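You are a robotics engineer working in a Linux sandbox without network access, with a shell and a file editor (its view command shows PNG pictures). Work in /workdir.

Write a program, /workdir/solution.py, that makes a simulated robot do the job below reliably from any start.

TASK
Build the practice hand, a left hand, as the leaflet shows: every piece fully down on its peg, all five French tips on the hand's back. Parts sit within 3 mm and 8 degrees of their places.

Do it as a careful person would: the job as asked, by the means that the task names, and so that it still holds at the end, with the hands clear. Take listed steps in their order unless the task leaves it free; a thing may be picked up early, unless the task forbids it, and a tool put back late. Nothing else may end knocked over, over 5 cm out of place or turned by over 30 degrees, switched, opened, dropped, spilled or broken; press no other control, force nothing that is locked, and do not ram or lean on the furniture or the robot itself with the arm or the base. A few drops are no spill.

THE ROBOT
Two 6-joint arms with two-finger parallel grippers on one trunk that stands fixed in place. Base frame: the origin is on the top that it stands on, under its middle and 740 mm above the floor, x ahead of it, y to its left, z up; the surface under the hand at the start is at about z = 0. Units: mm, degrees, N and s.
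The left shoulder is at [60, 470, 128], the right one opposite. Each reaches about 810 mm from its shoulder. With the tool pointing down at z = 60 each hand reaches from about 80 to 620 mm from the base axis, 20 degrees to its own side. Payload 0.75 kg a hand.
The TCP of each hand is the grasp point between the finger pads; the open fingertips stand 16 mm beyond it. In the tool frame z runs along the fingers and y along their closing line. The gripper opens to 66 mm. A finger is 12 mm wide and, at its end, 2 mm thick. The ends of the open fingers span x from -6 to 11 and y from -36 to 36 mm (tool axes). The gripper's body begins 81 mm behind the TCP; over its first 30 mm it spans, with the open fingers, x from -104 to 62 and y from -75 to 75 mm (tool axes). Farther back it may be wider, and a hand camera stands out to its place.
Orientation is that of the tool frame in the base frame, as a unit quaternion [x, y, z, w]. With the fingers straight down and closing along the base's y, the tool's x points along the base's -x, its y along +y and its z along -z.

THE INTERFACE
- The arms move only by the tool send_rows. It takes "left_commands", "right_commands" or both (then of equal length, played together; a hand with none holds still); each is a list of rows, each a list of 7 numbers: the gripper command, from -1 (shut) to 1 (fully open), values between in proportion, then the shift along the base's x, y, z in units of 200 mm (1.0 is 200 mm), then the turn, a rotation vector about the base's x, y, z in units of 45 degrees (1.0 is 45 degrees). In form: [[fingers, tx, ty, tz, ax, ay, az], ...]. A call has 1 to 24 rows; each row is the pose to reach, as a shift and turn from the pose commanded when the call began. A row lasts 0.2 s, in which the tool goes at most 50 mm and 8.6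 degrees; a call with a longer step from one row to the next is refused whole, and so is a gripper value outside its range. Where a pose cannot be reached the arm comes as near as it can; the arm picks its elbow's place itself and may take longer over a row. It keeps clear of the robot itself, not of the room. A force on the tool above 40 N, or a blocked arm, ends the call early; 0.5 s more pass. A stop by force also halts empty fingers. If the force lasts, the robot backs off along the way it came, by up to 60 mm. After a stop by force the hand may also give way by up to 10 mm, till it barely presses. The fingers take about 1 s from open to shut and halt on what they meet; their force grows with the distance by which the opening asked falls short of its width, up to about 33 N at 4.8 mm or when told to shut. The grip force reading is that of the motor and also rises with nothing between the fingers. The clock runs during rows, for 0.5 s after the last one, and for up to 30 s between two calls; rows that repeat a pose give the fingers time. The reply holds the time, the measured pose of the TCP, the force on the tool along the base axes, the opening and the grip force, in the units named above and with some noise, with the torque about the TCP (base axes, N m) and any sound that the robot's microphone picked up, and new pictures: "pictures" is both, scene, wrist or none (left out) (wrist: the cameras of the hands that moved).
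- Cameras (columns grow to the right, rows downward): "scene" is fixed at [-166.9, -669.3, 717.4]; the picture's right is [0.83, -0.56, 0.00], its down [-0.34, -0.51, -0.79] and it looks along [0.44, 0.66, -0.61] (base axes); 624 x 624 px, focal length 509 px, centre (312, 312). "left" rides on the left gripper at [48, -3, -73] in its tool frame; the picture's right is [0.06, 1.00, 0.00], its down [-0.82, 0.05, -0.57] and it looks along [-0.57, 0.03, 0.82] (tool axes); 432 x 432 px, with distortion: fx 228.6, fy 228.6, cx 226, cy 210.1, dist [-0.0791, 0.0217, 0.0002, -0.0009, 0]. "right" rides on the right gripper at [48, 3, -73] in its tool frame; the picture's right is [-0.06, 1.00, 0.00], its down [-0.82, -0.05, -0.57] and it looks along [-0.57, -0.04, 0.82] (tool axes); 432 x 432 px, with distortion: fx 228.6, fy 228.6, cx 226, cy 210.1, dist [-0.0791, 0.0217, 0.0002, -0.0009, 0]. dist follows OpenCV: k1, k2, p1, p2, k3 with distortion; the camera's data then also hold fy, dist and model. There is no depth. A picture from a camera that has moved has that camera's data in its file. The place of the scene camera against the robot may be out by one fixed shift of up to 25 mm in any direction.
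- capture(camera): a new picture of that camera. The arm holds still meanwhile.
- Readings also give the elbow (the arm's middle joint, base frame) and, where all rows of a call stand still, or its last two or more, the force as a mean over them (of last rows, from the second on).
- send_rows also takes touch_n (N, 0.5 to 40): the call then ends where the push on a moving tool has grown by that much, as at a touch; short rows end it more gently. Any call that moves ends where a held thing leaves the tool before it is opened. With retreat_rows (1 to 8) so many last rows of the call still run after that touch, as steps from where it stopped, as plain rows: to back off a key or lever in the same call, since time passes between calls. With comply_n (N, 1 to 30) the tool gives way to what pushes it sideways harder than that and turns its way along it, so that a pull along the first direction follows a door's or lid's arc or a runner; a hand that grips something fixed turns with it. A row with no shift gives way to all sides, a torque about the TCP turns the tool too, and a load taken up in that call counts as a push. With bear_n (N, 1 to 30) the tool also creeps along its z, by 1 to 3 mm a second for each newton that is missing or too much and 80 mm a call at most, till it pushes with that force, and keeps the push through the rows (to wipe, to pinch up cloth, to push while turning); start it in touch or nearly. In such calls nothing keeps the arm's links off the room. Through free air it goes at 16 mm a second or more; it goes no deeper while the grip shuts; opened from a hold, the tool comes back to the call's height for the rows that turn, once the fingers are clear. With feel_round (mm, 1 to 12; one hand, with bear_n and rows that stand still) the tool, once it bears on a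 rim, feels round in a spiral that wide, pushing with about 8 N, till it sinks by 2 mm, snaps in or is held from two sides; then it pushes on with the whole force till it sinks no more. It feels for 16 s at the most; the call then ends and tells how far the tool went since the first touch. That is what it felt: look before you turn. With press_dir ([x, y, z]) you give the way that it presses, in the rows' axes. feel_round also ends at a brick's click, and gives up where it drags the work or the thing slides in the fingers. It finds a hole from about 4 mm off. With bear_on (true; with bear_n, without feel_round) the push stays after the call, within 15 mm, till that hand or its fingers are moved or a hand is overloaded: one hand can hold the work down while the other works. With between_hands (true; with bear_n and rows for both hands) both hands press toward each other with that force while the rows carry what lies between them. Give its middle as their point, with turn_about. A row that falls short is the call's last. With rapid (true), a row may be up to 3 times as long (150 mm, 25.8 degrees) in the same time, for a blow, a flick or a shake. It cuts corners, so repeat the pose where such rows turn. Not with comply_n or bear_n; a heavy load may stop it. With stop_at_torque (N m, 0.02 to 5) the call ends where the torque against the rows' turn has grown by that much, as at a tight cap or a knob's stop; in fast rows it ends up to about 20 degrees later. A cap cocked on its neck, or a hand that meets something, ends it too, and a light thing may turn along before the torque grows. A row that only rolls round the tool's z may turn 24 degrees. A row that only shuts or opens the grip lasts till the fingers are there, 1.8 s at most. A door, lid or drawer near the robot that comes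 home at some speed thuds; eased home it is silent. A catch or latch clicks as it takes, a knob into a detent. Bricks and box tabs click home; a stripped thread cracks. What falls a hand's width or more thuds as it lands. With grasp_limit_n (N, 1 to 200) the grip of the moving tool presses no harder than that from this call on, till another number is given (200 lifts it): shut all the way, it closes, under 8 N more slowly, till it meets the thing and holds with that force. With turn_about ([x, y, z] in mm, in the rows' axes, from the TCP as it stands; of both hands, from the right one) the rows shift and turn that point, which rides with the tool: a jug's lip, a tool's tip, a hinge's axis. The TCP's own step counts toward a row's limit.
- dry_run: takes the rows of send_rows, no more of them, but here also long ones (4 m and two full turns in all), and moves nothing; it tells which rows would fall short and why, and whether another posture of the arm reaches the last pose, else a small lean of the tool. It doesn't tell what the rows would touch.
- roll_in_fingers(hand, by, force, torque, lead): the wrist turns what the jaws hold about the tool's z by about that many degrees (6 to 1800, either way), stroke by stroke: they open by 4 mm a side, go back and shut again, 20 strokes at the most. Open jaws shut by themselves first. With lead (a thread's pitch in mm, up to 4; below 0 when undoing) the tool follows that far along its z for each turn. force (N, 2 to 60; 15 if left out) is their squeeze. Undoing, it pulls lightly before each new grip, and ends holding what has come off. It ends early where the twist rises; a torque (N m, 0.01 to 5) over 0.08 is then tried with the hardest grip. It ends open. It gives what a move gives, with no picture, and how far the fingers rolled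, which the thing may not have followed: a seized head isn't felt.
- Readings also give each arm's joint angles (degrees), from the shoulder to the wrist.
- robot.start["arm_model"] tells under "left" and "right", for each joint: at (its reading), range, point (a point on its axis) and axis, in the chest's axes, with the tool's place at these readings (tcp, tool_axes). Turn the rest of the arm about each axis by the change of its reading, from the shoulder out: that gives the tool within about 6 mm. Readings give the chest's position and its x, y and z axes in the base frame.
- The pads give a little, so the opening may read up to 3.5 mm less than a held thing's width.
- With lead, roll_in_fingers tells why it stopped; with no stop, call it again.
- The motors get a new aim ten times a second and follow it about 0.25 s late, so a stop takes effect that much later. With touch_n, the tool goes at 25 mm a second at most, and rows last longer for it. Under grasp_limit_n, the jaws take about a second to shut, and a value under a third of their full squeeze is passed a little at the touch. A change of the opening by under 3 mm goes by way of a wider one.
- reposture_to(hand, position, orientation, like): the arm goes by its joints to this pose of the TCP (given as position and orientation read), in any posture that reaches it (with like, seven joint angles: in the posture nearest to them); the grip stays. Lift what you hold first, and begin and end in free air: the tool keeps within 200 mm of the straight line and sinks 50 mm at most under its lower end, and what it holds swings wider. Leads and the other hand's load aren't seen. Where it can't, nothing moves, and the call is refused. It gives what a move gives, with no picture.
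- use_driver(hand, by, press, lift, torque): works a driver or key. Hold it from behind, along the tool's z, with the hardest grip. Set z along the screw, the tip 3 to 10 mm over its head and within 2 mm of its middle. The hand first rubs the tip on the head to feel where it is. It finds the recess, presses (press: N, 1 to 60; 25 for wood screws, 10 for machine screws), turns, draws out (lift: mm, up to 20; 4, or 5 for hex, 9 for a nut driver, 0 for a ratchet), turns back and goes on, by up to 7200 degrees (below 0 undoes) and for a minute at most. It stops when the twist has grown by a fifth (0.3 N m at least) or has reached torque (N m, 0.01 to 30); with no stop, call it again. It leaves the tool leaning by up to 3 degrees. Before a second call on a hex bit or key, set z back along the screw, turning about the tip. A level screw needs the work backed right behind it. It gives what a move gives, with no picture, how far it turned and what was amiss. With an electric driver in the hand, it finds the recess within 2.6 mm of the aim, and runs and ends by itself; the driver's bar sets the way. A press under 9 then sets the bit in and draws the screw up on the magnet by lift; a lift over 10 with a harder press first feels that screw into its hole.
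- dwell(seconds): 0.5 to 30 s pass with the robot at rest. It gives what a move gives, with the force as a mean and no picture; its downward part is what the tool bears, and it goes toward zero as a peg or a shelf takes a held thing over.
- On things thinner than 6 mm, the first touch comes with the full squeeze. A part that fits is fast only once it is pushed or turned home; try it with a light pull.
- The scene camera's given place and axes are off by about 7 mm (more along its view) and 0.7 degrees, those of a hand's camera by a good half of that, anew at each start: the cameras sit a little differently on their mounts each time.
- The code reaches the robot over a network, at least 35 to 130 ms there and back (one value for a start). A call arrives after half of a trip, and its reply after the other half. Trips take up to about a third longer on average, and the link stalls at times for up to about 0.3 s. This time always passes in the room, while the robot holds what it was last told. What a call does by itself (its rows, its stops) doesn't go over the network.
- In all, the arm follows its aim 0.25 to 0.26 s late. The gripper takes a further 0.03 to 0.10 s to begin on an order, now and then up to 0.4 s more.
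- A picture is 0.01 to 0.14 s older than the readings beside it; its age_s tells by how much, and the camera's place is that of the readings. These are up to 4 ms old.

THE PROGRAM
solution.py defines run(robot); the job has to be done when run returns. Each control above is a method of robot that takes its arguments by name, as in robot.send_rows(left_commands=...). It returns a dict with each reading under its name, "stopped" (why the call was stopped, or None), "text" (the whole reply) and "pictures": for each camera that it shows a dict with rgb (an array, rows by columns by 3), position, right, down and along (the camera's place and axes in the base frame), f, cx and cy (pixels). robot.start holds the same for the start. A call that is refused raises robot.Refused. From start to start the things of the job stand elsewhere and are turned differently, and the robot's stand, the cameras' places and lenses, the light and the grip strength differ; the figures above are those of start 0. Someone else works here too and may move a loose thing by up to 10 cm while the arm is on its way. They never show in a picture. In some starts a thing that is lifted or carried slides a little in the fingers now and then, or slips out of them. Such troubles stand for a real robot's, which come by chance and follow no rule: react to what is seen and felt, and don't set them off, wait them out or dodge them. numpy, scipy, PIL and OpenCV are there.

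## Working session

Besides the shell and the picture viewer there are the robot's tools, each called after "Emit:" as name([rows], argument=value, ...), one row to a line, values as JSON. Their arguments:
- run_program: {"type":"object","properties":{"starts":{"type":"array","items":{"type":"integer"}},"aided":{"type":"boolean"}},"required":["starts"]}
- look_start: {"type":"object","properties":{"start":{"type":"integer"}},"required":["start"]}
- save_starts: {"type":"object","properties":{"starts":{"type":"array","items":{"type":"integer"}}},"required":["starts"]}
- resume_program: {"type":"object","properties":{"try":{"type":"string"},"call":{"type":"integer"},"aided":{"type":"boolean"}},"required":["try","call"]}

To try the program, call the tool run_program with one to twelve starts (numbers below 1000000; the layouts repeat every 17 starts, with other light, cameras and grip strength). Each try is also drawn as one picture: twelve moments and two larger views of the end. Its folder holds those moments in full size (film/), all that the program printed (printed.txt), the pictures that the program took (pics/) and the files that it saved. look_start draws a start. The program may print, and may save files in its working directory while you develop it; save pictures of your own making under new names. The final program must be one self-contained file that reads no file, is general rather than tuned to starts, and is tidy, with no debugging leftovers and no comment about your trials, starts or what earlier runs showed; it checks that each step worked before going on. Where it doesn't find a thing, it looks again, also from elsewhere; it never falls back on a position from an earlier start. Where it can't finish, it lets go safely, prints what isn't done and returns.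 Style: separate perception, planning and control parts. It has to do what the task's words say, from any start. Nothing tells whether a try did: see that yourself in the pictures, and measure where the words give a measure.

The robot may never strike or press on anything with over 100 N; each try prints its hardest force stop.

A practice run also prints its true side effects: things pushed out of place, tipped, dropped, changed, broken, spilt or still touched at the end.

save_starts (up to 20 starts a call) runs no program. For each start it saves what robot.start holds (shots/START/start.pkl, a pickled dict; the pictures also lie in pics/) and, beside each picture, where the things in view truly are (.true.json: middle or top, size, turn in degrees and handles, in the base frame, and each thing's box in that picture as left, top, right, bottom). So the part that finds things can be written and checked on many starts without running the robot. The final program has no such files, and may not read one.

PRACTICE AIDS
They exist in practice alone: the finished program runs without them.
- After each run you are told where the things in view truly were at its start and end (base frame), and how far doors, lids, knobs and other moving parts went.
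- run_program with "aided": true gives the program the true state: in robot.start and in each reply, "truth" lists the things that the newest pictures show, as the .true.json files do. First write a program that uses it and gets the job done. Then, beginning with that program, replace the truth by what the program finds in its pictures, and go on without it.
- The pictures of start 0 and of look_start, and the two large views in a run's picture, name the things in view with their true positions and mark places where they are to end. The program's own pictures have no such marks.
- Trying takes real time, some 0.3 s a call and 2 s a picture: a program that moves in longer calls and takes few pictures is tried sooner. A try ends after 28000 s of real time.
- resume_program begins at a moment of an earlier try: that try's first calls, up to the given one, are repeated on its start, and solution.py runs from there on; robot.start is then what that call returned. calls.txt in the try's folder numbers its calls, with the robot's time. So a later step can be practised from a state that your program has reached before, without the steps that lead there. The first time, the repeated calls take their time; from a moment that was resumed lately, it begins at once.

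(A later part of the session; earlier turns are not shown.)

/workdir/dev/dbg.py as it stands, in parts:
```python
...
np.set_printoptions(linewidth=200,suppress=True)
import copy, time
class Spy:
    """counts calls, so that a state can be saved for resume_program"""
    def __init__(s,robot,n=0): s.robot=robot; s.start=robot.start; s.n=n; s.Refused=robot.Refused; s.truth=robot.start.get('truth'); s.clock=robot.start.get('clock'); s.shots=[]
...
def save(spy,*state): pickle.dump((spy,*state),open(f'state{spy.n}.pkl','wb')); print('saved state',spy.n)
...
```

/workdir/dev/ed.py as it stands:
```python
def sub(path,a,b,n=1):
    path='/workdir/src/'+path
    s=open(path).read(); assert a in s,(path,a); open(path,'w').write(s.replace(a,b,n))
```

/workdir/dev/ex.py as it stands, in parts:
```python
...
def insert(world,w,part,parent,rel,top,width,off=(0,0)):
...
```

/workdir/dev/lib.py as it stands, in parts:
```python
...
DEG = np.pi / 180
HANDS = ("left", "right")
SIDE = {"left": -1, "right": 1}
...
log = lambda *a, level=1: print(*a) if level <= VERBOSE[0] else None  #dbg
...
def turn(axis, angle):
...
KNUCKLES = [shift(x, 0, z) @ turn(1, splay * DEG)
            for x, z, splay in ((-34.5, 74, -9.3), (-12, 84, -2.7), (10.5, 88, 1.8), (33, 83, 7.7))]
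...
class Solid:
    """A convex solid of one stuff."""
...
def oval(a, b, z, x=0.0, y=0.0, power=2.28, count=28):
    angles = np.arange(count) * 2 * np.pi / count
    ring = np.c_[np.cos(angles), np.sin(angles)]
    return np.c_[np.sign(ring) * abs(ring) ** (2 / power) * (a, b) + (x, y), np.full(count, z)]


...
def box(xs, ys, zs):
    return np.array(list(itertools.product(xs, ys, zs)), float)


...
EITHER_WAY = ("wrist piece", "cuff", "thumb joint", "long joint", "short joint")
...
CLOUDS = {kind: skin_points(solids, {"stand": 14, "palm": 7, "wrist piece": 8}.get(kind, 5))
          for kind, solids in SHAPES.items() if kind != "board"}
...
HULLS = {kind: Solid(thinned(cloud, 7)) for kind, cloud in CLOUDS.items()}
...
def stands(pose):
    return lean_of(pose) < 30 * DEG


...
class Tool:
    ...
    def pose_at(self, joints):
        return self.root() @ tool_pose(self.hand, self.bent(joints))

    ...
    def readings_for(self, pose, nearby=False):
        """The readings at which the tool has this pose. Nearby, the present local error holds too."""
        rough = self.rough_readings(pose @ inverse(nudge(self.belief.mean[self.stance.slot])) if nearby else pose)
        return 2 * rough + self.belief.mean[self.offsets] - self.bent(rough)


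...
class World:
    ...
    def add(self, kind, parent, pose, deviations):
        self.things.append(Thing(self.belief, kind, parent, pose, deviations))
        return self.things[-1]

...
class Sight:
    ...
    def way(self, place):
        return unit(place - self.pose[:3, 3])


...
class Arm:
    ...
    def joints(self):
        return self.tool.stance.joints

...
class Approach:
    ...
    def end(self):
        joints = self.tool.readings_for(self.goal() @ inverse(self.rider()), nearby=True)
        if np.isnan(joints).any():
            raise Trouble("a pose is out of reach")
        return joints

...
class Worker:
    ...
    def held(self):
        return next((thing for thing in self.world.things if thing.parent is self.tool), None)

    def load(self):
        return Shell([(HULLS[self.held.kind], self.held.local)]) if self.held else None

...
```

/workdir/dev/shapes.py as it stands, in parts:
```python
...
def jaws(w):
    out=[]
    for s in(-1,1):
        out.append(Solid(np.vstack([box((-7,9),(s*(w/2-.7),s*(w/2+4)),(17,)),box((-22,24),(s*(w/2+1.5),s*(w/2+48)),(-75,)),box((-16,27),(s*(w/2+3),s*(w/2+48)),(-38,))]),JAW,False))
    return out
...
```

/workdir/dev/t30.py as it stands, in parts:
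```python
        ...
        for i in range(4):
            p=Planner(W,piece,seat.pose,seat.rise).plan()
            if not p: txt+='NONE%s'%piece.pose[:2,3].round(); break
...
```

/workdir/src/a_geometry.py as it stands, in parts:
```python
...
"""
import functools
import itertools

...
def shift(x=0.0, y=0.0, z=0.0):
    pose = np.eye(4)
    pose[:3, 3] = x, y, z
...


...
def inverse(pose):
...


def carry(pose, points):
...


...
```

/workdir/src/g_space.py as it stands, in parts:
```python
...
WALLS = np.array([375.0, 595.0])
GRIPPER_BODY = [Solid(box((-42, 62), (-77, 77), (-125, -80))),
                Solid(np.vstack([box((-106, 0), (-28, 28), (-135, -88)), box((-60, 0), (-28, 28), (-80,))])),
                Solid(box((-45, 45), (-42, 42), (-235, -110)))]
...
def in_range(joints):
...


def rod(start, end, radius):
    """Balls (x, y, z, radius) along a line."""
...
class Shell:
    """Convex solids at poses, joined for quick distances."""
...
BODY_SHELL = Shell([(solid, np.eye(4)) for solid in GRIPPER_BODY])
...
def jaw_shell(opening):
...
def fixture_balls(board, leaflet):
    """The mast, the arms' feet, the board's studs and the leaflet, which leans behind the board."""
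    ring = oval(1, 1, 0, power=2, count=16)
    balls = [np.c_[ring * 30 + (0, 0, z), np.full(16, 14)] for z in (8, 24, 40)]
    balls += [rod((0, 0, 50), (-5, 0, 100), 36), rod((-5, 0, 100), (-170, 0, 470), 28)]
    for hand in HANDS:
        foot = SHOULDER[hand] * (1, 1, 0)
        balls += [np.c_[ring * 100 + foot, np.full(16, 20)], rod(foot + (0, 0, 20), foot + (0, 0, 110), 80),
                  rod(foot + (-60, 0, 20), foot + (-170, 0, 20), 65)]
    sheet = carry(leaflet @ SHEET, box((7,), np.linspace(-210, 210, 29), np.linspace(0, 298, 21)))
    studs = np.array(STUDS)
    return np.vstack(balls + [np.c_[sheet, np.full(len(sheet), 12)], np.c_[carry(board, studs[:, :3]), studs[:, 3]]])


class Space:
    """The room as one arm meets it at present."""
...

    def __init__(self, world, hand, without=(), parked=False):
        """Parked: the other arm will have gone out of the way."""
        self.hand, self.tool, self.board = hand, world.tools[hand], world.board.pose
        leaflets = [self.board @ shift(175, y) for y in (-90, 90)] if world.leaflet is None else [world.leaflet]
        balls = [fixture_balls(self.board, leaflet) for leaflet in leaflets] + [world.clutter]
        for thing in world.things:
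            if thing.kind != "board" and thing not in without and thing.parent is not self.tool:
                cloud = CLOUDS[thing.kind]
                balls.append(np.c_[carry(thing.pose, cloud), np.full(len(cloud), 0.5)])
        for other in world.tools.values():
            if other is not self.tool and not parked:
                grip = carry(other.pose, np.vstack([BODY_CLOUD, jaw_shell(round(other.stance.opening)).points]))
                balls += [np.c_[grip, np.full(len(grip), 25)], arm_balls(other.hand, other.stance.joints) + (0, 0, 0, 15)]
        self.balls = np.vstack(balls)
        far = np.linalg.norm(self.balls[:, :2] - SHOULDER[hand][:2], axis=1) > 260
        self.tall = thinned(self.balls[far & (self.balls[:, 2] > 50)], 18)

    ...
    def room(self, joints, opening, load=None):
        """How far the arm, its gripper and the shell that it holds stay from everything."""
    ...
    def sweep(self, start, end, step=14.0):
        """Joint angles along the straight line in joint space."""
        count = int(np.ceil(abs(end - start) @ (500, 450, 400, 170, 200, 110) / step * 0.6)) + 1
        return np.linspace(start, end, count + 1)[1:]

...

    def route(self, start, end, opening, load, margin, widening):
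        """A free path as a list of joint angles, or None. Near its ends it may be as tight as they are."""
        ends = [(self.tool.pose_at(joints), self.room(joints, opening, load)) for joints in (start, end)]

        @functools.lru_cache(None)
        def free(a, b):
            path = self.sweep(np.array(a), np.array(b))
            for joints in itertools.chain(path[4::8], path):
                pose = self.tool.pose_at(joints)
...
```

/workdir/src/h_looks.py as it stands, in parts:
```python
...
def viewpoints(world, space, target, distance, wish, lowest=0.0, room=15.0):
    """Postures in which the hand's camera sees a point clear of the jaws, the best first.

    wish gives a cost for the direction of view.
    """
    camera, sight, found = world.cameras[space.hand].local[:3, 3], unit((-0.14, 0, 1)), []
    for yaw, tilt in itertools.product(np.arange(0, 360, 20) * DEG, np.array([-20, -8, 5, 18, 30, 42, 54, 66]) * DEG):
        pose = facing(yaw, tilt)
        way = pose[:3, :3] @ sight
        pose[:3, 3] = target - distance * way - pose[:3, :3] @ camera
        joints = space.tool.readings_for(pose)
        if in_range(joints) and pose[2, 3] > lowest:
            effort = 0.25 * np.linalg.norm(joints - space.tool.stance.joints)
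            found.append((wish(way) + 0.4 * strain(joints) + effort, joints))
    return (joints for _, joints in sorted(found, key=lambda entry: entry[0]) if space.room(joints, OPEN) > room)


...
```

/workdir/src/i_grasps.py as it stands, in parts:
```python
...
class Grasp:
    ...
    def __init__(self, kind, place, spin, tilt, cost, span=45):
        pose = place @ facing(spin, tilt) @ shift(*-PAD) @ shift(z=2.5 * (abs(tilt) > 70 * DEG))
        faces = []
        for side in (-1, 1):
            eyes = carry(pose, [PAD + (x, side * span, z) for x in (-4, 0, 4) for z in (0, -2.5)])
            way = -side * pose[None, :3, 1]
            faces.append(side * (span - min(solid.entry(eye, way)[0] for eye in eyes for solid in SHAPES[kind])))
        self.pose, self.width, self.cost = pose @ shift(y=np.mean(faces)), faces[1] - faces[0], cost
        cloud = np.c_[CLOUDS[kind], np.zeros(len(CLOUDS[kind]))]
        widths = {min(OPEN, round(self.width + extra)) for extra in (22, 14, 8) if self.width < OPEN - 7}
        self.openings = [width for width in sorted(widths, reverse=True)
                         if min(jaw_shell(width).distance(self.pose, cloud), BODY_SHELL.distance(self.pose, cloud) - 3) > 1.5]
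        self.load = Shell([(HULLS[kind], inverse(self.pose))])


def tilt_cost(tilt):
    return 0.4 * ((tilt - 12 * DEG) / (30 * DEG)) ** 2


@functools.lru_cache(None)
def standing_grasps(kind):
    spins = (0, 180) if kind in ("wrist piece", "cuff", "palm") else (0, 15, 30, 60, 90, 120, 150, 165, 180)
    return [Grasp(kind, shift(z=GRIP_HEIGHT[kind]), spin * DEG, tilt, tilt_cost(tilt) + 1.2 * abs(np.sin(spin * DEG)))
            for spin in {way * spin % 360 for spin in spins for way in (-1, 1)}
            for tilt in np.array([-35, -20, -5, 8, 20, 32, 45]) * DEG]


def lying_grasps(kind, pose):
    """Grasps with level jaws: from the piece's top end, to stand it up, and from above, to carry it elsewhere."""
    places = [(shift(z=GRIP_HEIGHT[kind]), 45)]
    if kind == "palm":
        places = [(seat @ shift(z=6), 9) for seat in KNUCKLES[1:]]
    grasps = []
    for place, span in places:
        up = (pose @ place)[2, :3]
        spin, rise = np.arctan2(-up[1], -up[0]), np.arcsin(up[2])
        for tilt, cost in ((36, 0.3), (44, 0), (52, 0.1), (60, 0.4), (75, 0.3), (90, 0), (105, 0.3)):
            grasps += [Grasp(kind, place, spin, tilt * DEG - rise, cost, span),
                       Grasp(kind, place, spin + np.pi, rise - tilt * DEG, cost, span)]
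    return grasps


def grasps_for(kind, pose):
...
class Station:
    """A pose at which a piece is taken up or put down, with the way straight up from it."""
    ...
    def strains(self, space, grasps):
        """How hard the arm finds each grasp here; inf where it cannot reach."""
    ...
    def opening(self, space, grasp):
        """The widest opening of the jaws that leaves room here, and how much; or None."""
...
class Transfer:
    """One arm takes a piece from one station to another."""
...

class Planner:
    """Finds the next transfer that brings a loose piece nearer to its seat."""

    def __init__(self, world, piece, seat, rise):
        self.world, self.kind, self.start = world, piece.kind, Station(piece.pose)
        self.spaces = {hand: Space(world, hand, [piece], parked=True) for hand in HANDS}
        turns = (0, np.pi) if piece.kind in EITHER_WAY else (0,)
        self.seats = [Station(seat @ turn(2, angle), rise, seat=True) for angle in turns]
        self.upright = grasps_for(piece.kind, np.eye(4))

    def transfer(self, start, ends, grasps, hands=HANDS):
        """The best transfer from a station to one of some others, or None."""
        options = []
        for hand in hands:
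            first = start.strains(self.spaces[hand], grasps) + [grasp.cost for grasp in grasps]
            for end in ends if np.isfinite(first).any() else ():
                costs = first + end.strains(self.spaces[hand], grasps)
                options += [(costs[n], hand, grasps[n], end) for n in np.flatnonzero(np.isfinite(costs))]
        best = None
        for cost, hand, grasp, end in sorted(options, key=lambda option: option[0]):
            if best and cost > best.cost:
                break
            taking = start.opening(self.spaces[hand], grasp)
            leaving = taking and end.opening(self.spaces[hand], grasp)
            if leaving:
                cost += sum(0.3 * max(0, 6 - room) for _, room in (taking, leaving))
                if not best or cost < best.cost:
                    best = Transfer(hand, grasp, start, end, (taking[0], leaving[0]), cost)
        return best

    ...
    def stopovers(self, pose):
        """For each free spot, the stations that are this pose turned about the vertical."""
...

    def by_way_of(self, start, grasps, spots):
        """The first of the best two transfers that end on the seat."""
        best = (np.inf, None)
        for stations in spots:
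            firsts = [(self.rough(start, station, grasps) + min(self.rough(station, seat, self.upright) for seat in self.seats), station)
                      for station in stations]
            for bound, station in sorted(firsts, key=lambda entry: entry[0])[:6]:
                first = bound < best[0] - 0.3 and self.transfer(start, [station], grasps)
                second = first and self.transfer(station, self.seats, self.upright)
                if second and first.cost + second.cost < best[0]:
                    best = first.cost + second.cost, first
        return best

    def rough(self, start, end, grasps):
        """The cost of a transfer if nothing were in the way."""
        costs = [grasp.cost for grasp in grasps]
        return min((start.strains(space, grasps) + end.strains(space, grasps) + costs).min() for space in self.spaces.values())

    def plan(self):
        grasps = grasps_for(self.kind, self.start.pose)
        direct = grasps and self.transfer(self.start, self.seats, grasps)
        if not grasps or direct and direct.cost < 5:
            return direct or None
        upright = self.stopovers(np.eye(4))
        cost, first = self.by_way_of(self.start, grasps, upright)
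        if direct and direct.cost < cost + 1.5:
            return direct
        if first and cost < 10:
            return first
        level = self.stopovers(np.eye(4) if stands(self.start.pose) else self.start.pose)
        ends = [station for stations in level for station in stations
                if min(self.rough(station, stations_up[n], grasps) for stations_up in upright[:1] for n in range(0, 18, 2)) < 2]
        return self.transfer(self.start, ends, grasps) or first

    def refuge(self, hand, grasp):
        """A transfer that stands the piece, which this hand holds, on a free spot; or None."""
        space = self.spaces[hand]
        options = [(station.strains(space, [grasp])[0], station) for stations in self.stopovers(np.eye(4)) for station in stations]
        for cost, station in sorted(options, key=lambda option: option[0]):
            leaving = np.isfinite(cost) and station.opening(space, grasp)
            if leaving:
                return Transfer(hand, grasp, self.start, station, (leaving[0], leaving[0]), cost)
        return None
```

Emit:
run_program(starts=[4,6], aided=true)

```text
start 4: the program ran to its end; ended at 240 s after 258 calls; force stops 0; side effects: none; picture: runs/022_start4/film.png
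truly, at the start (base frame, mm): wrist piece middle [262.0, -62.0, 37.0], turned 35.0 degrees; gold cuff middle [163.0, -215.0, 12.0], turned -173.0 degrees; palm piece middle [326.0, -195.0, 56.0], turned 98.0 degrees; long finger joint middle [209.0, 355.0, 24.0], turned -85.0 degrees; short finger joint middle [208.0, 285.0, 22.0], turned -110.0 degrees; fingertip middle [382.0, 104.0, 22.0], turned 49.0 degrees; long finger joint middle [465.0, -119.0, 30.0], turned 41.0 degrees; short finger joint middle [403.0, 270.0, 22.0], turned 172.0 degrees; fingertip middle [279.0, 304.0, 22.0], turned 151.0 degrees; long finger joint middle [189.0, -81.0, 30.0], turned 30.0 degrees; short finger joint middle [204.0, 63.0, 22.0], turned 161.0 degrees; fingertip middle [276.0, -144.0, 22.0], turned 27.0 degrees; long finger joint middle [365.0, 277.0, 30.0], turned 0.0 degrees; short finger joint middle [400.0, 381.0, 16.0], turned 160.0 degrees; fingertip middle [452.0, 215.0, 22.0], turned -68.0 degrees; thumb joint middle [280.0, 57.0, 26.0], turned 74.0 degrees
truly, at the end (base frame, mm): wrist piece middle [262.0, -62.0, 37.0], turned 35.0 degrees; gold cuff middle [163.0, -215.0, 12.0], turned -173.0 degrees; palm piece middle [326.0, -195.0, 56.0], turned 98.0 degrees; long finger joint middle [209.0, 355.0, 24.0], turned -85.0 degrees; short finger joint middle [208.0, 285.0, 22.0], turned -110.0 degrees; fingertip middle [382.0, 104.0, 22.0], turned 49.0 degrees; long finger joint middle [465.0, -119.0, 30.0], turned 41.0 degrees; short finger joint middle [403.0, 270.0, 22.0], turned 172.0 degrees; fingertip middle [279.0, 304.0, 22.0], turned 151.0 degrees; short finger joint middle [204.0, 63.0, 22.0], turned 161.0 degrees; fingertip middle [276.0, -144.0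, 22.0], turned 27.0 degrees; long finger joint middle [365.0, 277.0, 30.0], turned 0.0 degrees; short finger joint middle [400.0, 381.0, 16.0], turned 160.0 degrees; fingertip middle [452.0, 215.0, 22.0], turned -68.0 degrees; thumb joint middle [280.0, 57.0, 26.0], turned 74.0 degrees; thumb tip middle [202.0, -301.0, 24.0], turned 6.0 degrees

start 6: the program ran to its end; ended at 224 s after 258 calls; force stops 0; side effects: none; picture: runs/022_start6/film.png
truly, at the start (base frame, mm): wrist piece middle [285.0, -145.0, 37.0], turned -90.0 degrees; gold cuff middle [236.0, -240.0, 12.0], turned 89.0 degrees; palm piece middle [366.0, -270.0, 56.0], turned -66.0 degrees; long finger joint middle [243.0, 154.0, 30.0], turned -71.0 degrees; short finger joint middle [208.0, 57.0, 22.0], turned 110.0 degrees; fingertip middle [317.0, 214.0, 22.0], turned 162.0 degrees; long finger joint middle [410.0, 299.0, 30.0], turned -154.0 degrees; short finger joint middle [410.0, 121.0, 22.0], turned -159.0 degrees; fingertip middle [323.0, 352.0, 16.0], turned -59.0 degrees; long finger joint middle [416.0, 50.0, 30.0], turned -96.0 degrees; short finger joint middle [221.0, -88.0, 22.0], turned 124.0 degrees; fingertip middle [377.0, 171.0, 22.0], turned -4.0 degrees; long finger joint middle [218.0, 356.0, 24.0], turned 94.0 degrees; short finger joint middle [201.0, -4.0, 22.0], turned 12.0 degrees; fingertip middle [136.0, -35.0, 22.0], turned 103.0 degrees; thumb joint middle [402.0, -150.0, 26.0], turned -30.0 degrees
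truly, at the end (base frame, mm): wrist piece middle [285.0, -145.0, 37.0], turned -90.0 degrees; gold cuff middle [236.0, -240.0, 12.0], turned 89.0 degrees; palm piece middle [366.0, -270.0, 56.0], turned -66.0 degrees; long finger joint middle [243.0, 154.0, 30.0], turned -71.0 degrees; short finger joint middle [208.0, 57.0, 22.0], turned 110.0 degrees; fingertip middle [317.0, 214.0, 22.0], turned 162.0 degrees; long finger joint middle [410.0, 299.0, 30.0], turned -154.0 degrees; short finger joint middle [410.0, 121.0, 22.0], turned -159.0 degrees; fingertip middle [323.0, 352.0, 16.0], turned -59.0 degrees; long finger joint middle [416.0, 50.0, 30.0], turned -96.0 degrees; short finger joint middle [221.0, -88.0, 22.0], turned 124.0 degrees; fingertip middle [377.0, 171.0, 22.0], turned -4.0 degrees; long finger joint middle [218.0, 356.0, 24.0], turned 94.0 degrees; short finger joint middle [201.0, -4.0, 22.0], turned 12.0 degrees; fingertip middle [136.0, -35.0, 22.0], turned 103.0 degrees; thumb joint middle [402.0, -150.0, 26.0], turned -30.0 degrees
```

```bash
cd /workdir/dev; cat > t37.py <<'E'
from lib import *
import pickle,sys
from PIL import Image,ImageDraw
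np.set_printoptions(linewidth=200,suppress=True,precision=2)
im=Image.new('RGB',(1800,1500),'white'); D=ImageDraw.Draw(im)
L=pickle.load(open(f'../runs/{sys.argv[1]}/log.pkl','rb'))
for c,h in enumerate(HANDS):
    M=[l for l in L if l[0]==h]; n=len(M); X=lambda i:c*900+20+i*860/n
    A=np.array([l[3] for l in M])/DEG; Q=np.array([l[4] for l in M])/DEG; Rw=np.array([l[5] for l in M])/DEG
    print(h,Q[0].round())
    for j in range(6):
        y0=j*165+90; s=(25 if j==1 else 50); m=np.median(Q[:,j])
        for g in (-1,0,1): D.line([(X(0),y0-g*s),(X(n),y0-g*s)],fill='#ddd')
        for V,col in ((A[:,j]-np.median(A[:,j]-Q[:,j]),'red'),(Rw[:,j],'green'),(Q[:,j],'blue')): D.line([(X(i),y0-(v-m)*s) for i,v in enumerate(V)],fill=col)
    P=np.array([l[6] for l in M])@turn(2,SIDE[h]*Q[0,0]*DEG)[:3,:3]; P-=np.median(P,0)
    for j in range(3):
        y0=(6+j)*165+90; s=(4 if j==2 else 20)
        for g in (-2,-1,0,1,2): D.line([(X(0),y0-g*20),(X(n),y0-g*20)],fill='#ddd')
        D.line([(X(i),y0-v*s) for i,v in enumerate(P[:,j])],fill='black')
    for i in range(n):
        if i==0 or M[i][1]!=M[i-1][1]:
            if M[i][1] not in('centre','start'): D.line([(X(i-1),0),(X(i-1),1500)],fill='#eec'); D.text((X(i-1),2+10*(i%2)),M[i][1],fill='black')
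im.save('/tmp/a.png')
E
python t37.py 022_start4
```

```text
left [60.  7. 85.  0. 76.  0.]
right [60.  7. 85. -0. 76.  0.]
```

View /tmp/a.png

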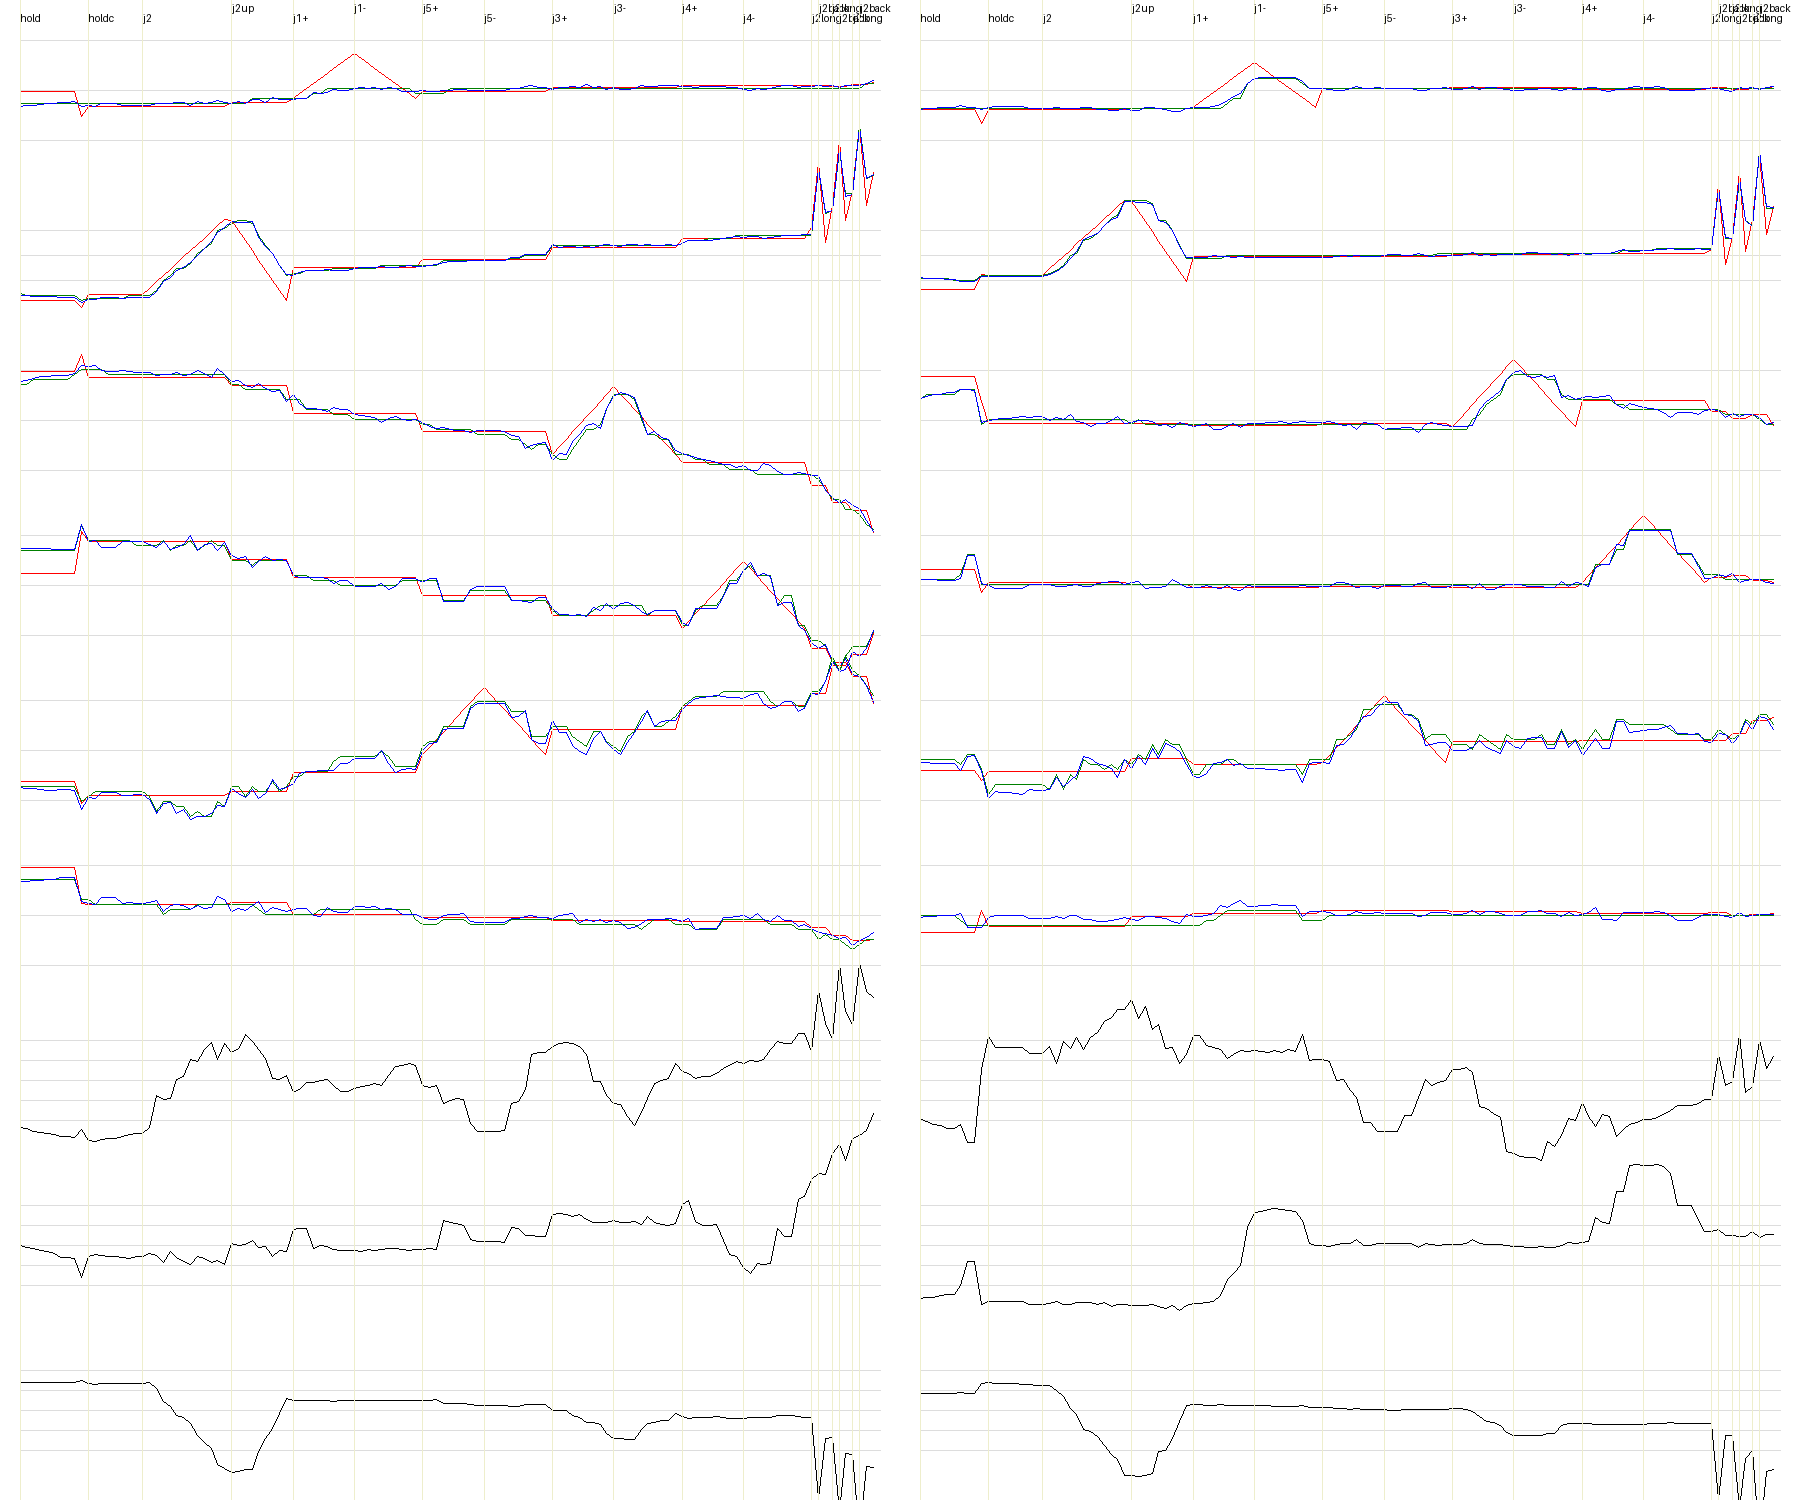

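```bash
cd /workdir
cat > /tmp/e.py <<'E'
import sys; sys.path.insert(0,'/workdir/dev')
from ed import sub
sub('g_space.py','''GRIPPER_BODY = [Solid(box((-42, 62), (-77, 77), (-125, -80))),
''','''CRUISE = 65.0
GRIPPER_BODY = [Solid(box((-35, 29), (-77, 77), (-116, -80))), Solid(box((0, 63), (-25, 25), (-125, -79))),
''')
sub('g_space.py','''        balls += [np.c_[ring * 100 + foot, np.full(16, 20)], rod(foot + (0, 0, 20), foot + (0, 0, 110), 80),
                  rod(foot + (-60, 0, 20), foot + (-170, 0, 20), 65)]
''','''        balls += [np.c_[oval(a, a, z, power=2, count=32) + foot, np.full(32, 15)] for a, z in ((97, 5), (57, 25), (57, 46), (57, 67))]
        balls += [rod(foot + (0, 0, 100), foot + (0, 0, 125), 62), rod(foot + (-70, 0, 20), foot + (-170, 0, 20), 65)]
''')
sub('g_space.py','''    def __init__(self, world, hand, without=(), parked=False):
        """Parked: the other arm will have gone out of the way."""
''','''    def __init__(self, world, hand, without=(), parked=False, coming=()):
        """Parked: the other arm will have gone out of the way. Coming: seats that count as filled."""
''')
sub('g_space.py','''        for thing in world.things:
            if thing.kind != "board" and thing not in without and thing.parent is not self.tool:
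                cloud = CLOUDS[thing.kind]
                balls.append(np.c_[carry(thing.pose, cloud), np.full(len(cloud), 0.5)])
''','''        things = [thing for thing in world.things if thing.kind != "board" and thing not in without and thing.parent is not self.tool]
        for thing in [*things, *coming]:
            cloud = CLOUDS[thing.kind]
            balls.append(np.c_[carry(thing.pose, cloud), np.full(len(cloud), 0.5)])
''')
s=open('/workdir/src/g_space.py').read()
s=s[:s.index('    def route(')]+'''
class Router:
    """Finds a free path between two postures. Near its ends it may be as tight and as low as they are."""
    LEVERS = np.array([500, 450, 400, 170, 200, 110])

    def __init__(self, space, start, end, opening, load):
        self.space, self.tool, self.opening, self.load = space, space.tool, opening, load
        self.start, self.end = tuple(start), tuple(end)
        self.ends = [(self.tool.pose_at(joints), space.room(joints, opening, load)) for joints in (start, end)]
        self.underside = np.vstack([shell.points for shell in (jaw_shell(round(opening)), BODY_SHELL, load) if shell])

    def height(self, pose):
        return (self.underside @ pose[2, :3]).min() + pose[2, 3]

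    def free(self, a, b):
        if (a, b) not in self.known:
            path = self.space.sweep(np.array(a), np.array(b))
            self.known[a, b] = all(map(self.roomy, itertools.chain(path[::-8], path)))
        return self.known[a, b]

    def roomy(self, joints):
        pose = self.tool.pose_at(joints)
        ways = [(pose[:3, 3] - at[:3, 3], at, room) for at, room in self.ends]
        lowest = min([CRUISE] + [self.height(at) - 3 + 2 * self.widening * np.hypot(*way[:2]) for way, at, _ in ways])
        need = min([self.margin] + [room - 1.5 + self.widening * np.linalg.norm(way) for way, _, room in ways])
        return self.height(pose) > lowest and self.space.room(joints, self.opening, self.load) > need

    def plain_ways(self):
        """Straight, over the middle, or up from either end."""
        yield []
        for rise in (40, 90, 160):
            yield [self.tool.readings_for(shift(z=rise) @ self.tool.pose_at(np.add(self.start, self.end) / 2))]
        outs, ins = ([self.tool.readings_for(shift(z=rise) @ pose @ shift(z=-back)) for rise in (30, 70, 130) for back in (0, 40)]
                     for pose, _ in self.ends)
        yield from ([via] for via in outs + ins)
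        yield from ([a, b] for a, b in itertools.product(outs, ins))

    def grown_way(self, tries):
        """Grows a tree of free steps from each end till the two see each other."""
        trees, dice = [{self.start: [self.start]}, {self.end: [self.end]}], np.random.default_rng(len(self.known))
        for n in range(tries):
            own, other = trees[n % 2], trees[1 - n % 2]
            base = list(own)[int(len(own) * dice.random() ** 0.5)]
            node = tuple(base + (dice.normal(size=6) - (0, 0.5, 0, 0, 0, 0)) * dice.uniform(8, 70) / self.LEVERS)
            if self.free(base, node):
                own[node] = own[base] + [node]
                nearest = min(other, key=lambda joints: np.linalg.norm(np.subtract(joints, node) * self.LEVERS))
                if self.free(node, nearest):
                    return self.shortened((own[node] + other[nearest][::-1])[::-1 if n % 2 else 1])
        return None

    def shortened(self, stops):
        if len(stops) == 1:
            return []
        far = next((n for n in range(len(stops) - 1, 1, -1) if self.free(stops[0], stops[n])), 1)
        return [np.array(stops[far])] + self.shortened(stops[far:])

    def path(self, patient):
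        """A list of joint angles, or None."""
        for tries in (0, 700)[:1 + patient]:
            for self.margin, self.widening in ((22, 0.15), (14, 0.07), (10, 0.03)):
                self.known = {}
                for vias in filter(lambda vias: all(map(in_range, vias)), () if tries else self.plain_ways()):
                    stops = [self.start, *map(tuple, vias), self.end]
                    if all(map(self.free, stops, stops[1:])):
                        return [np.array(stop) for stop in stops[1:]]
                path = self.grown_way(tries)
                if path:
                    return path
        return None


'''
s=s.replace('''count = int(np.ceil(abs(end - start) @ (500, 450, 400, 170, 200, 110) / step * 0.6)) + 1''','''count = int(np.ceil(abs(end - start) @ LEVERS / step * 0.6)) + 1''')
s=s.replace('''    LEVERS = np.array([500, 450, 400, 170, 200, 110])

''','\n').replace('self.LEVERS','LEVERS').replace('CRUISE = 65.0\n','CRUISE = 65.0\nLEVERS = np.array([500, 450, 400, 170, 200, 110])\n')
s=s.replace('''        self.start, self.end = tuple(start), tuple(end)
''','''        self.start, self.end, self.known, self.margin, self.widening = tuple(start), tuple(end), {}, 0.0, 0.0
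''')
open('/workdir/src/g_space.py','w').write(s)
sub('h_looks.py','if in_range(joints) and pose[2, 3] > lowest:','if in_range(joints) and abs(joints[3]) < 100 * DEG and pose[2, 3] > lowest:')

# grasps
sub('i_grasps.py','''    spins = (0, 180) if kind in ("wrist piece", "cuff", "palm") else (0, 15, 30, 60, 90, 120, 150, 165, 180)
''','''    spins = {"wrist piece": (0, 90, 180), "cuff": (0, 20, 160, 180), "palm": (0, 180)}.get(kind, (0, 15, 30, 60, 90, 120, 150, 165, 180))
''')
sub('i_grasps.py','''        places = [(seat @ shift(z=6), 9) for seat in KNUCKLES[1:]]
''','''        places = [(seat @ shift(z=z), 9) for seat in KNUCKLES[1:] for z in (6, 9)]
''')
sub('i_grasps.py','(75, 0.3), (90, 0), (105, 0.3)):','(75, 0.3), (90, 0), (105, 0.3), (120, 0.6), (135, 1)):')
s=open('/workdir/src/i_grasps.py').read()
a=s.index('class Planner:'); b=s.index('    def transfer(self')
s=s[:a]+'''class Planner:
    """Finds the next transfer that brings a loose piece nearer to a seat, or out of the way."""

    def __init__(self, world, piece, coming=()):
        """Coming: seats that count as filled."""
        self.world, self.piece, self.kind, self.start = world, piece, piece.kind, Station(piece.pose)
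        self.spaces = {hand: Space(world, hand, [piece], True, coming) for hand in HANDS}
        self.upright = grasps_for(piece.kind, np.eye(4))

'''+s[b:]
a=s.index('    def by_way_of(')
s=s[:a]+'''    def rough(self, start, end, grasps):
        """The cost of a transfer if nothing were in the way."""
        costs = [grasp.cost for grasp in grasps]
        return min((start.strains(space, grasps) + end.strains(space, grasps) + costs).min() for space in self.spaces.values())

    def by_way_of(self, grasps, spots, seats):
        """The cost and the first of the best two transfers that end on the seat."""
        best = (np.inf, None)
        for stations in spots:
            bounds = [self.rough(self.start, station, grasps) + min(self.rough(station, seat, self.upright) for seat in seats)
                      for station in stations]
            for n in np.argsort(bounds)[:6]:
                first = bounds[n] < best[0] - 0.3 and self.transfer(self.start, [stations[n]], grasps)
                second = first and self.transfer(stations[n], seats, self.upright)
                if second and first.cost + second.cost < best[0]:
                    best = first.cost + second.cost, first
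        return best

    def to_seat(self, seat):
        """Straight onto the seat, else to stand on a spot from which it can go there, else to lie where it can be stood up."""
        turns, grasps = (0, np.pi) if self.kind in EITHER_WAY else (0,), grasps_for(self.kind, self.start.pose)
        seats = [Station(seat.pose @ turn(2, angle), seat.rise, seat=True) for angle in turns]
        if not grasps:
            return None
        direct = self.transfer(self.start, seats, grasps) if stands(self.start.pose) else None
        if direct and direct.cost < 3.5 and not self.piece.failures % 2:
            return direct
        upright = self.stopovers(np.eye(4))
        cost, first = self.by_way_of(grasps, upright, seats)
        if direct and direct.cost < cost + 1.5:
            return direct
        if first and cost < 7:
            return first
        ends = [station for stations in (upright if stands(self.start.pose) else self.stopovers(self.start.pose)) for station in stations
                if min(self.rough(station, standing, grasps) for standing in upright[0][::2]) < 2]
        return self.transfer(self.start, ends, grasps) or first

    def can_take(self):
        """Whether there is an easy grasp."""
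        grasps = grasps_for(self.kind, self.start.pose)
        transfer = grasps and self.transfer(self.start, [self.start], grasps)
        return bool(transfer) and transfer.cost < 4

    def aside(self, coming):
        """To a spot that is free even when the coming seats are filled."""
        grasps = grasps_for(self.kind, self.start.pose)
        spots = Planner(self.world, self.piece, coming).stopovers(np.eye(4) if stands(self.start.pose) else self.start.pose)
        ends = [station for stations in spots for station in stations if np.linalg.norm(station.pose[:2, 3] - self.start.pose[:2, 3]) > 60]
        return self.transfer(self.start, ends, grasps) if grasps else None

    def refuge(self, hand, grasp):
        """A transfer that stands the piece, which this hand holds, on a free spot; or None."""
        space = self.spaces[hand]
        options = [(station.strains(space, [grasp])[0], station) for stations in self.stopovers(np.eye(4)) for station in stations]
        for cost, station in sorted(options, key=lambda option: option[0]):
            leaving = np.isfinite(cost) and station.opening(space, grasp)
            if leaving:
                return Transfer(hand, grasp, self.start, station, (leaving[0], leaving[0]), cost)
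        return None


'''
s=s.replace(" and not self.piece.failures % 2","")
s=s.replace('''    def transfer(self, start, ends, grasps, hands=HANDS):''','''    def transfer(self, start, ends, grasps):''').replace("for hand in hands:","for hand in HANDS:")
s=s.replace('''        self.load = Shell([(HULLS[kind], inverse(self.pose))])
''','''        self.load = Shell([(HULLS[kind], inverse(self.pose))])

    def slipped(self, held):
        """The same grasp, with the piece as it now sits in the jaws."""
        grasp = copy.copy(self)
        grasp.pose, grasp.load = inverse(held.local), Shell([(HULLS[held.kind], held.local)])
        return grasp
''')
open('/workdir/src/i_grasps.py','w').write(s)
sub('a_geometry.py','import functools\n','import copy\nimport functools\n')
E
python /tmp/e.py; sed -i 's/Planner(W,piece,seat.pose,seat.rise).plan()/Planner(W,piece).to_seat(seat)/' dev/t30.py; bash dev/mk.sh; cd dev;  export OMP_NUM_THREADS=1; (python t30.py 0 1 3 5 > /tmp/a.txt &  python t30.py 7 8 13 14 > /tmp/b.txt; wait); cat /tmp/a.txt /tmp/b.txt
```

```text
0 6 wrist p:r0.4 cuff:r0.9 palm(ly [ 437. -289.] [1. 0.]):NONE[ 392. -280.] thumb j:r1.0 long jo:l0.5 long jo:l0.8 long jo:l0.9 long jo(ly [302. 341.] [0. 1.]):l2.8Ur0.5 short j:l1.4 short j:l0.5 short j:l1.0 short j:l1.4 thumb t:r0.9 fingert:l1.2 fingert:l0.7 fingert:r0.8 fingert:l2.5
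1 7 wrist p:r0.4 cuff:r1.3 palm:r1.0 thumb j:r0.8 long jo:l0.8 long jo:l0.5 long jo:l0.6 long jo:r0.7 short j:l0.6 short j:l0.8 short j:l1.0 short j(ly [445. 354.] [1. 0.]):l0.3Lr3.8Ur0.5 thumb t:r1.9 fingert:l0.6 fingert:l0.7 fingert:l1.3 fingert:l1.6
3 5 wrist p:r0.3 cuff:r1.0 palm:r0.8 thumb j:r2.2 long jo:l1.1 long jo:l0.5 long jo:l1.2 long jo:l1.5 short j:l0.5 short j:l0.8 short j:r0.3 thumb t:r1.0 fingert:l1.4 fingert:l0.7 fingert(ly [ 42. 180.] [-1.   0.1]):l2.3Ur1.1 fingert(ly [ 39. 253.] [-1.  -0.1]):l2.4Ur0.4
5 10 wrist p:r0.2 cuff:r4.0 palm:r0.6 thumb j:r0.7 long jo:l0.3 long jo:l0.7 long jo:l1.1 long jo(ly [198. 339.] [-0.  1.]):l0.9Ll0.1Ll4.1Ur0.7 short j:l0.7 short j:r1.1 short j:r0.4 short j:l1.4 thumb t:r0.8 fingert:r1.4 fingert:r2.9 fingert:r1.3 fingert:r2.3
7 11 wrist p:r0.2 cuff:r0.9 palm:r0.8 thumb j:r1.9 long jo:l2.1 long jo:r0.4 long jo:l1.1 long jo:r0.5 short j:l0.6 short j:l0.6 short j:l1.0 short j(ly [146. 348.] [-0.1  1. ]):l2.1Ll0.1Ll6.3Ur0.5 thumb t:r0.9 fingert:l0.7 fingert:l0.5 fingert:r2.0 fingert(ly [ 26. 202.] [-0.8 -0.5]):l2.5Ur0.3
8 6 wrist p:l0.2 cuff:r2.3 palm:r1.3 thumb j:r0.9 long jo:l0.7 long jo:l0.8 long jo:l1.1 long jo:l1.8 short j:l0.6 short j:l1.1 short j:l1.3 short j:l2.0 thumb t:r0.9 fingert:l0.5 fingert:l0.9 fingert(ly [141. 181.] [-1.   0.1]):l2.5Ul1.7 fingert(ly [492. 304.] [ 1.  -0.2]):l0.1Ll1.9Ur0.9
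13 1 wrist p:r0.5 cuff:r1.0 palm:r1.1 long jo:l0.7 long jo:r0.8 long jo:l1.7 long jo:l2.2 short j:l2.0 short j:l0.7 short j:r1.1 short j:l2.2 thumb t:r1.0 fingert:r2.2 fingert:l1.4 fingert:l2.3 fingert:l0.6Ur0.5
14 15 wrist p:r0.6 cuff:r0.8 palm:r0.3 thumb j:r1.1 long jo:l0.6 long jo:l0.7 long jo:l1.3 long jo:l1.6 short j:l0.6 short j:l0.3 short j(ly [  32. -107.] [-1.   0.1]):r2.5Lr0.2Lr0.2Lr0.2L thumb t:r1.0 fingert:l0.4 fingert:NONE[362. -17.] fingert:r1.4 fingert(ly [ 36. 180.] [-1.   0.1]):l2.8Ur0.8
```

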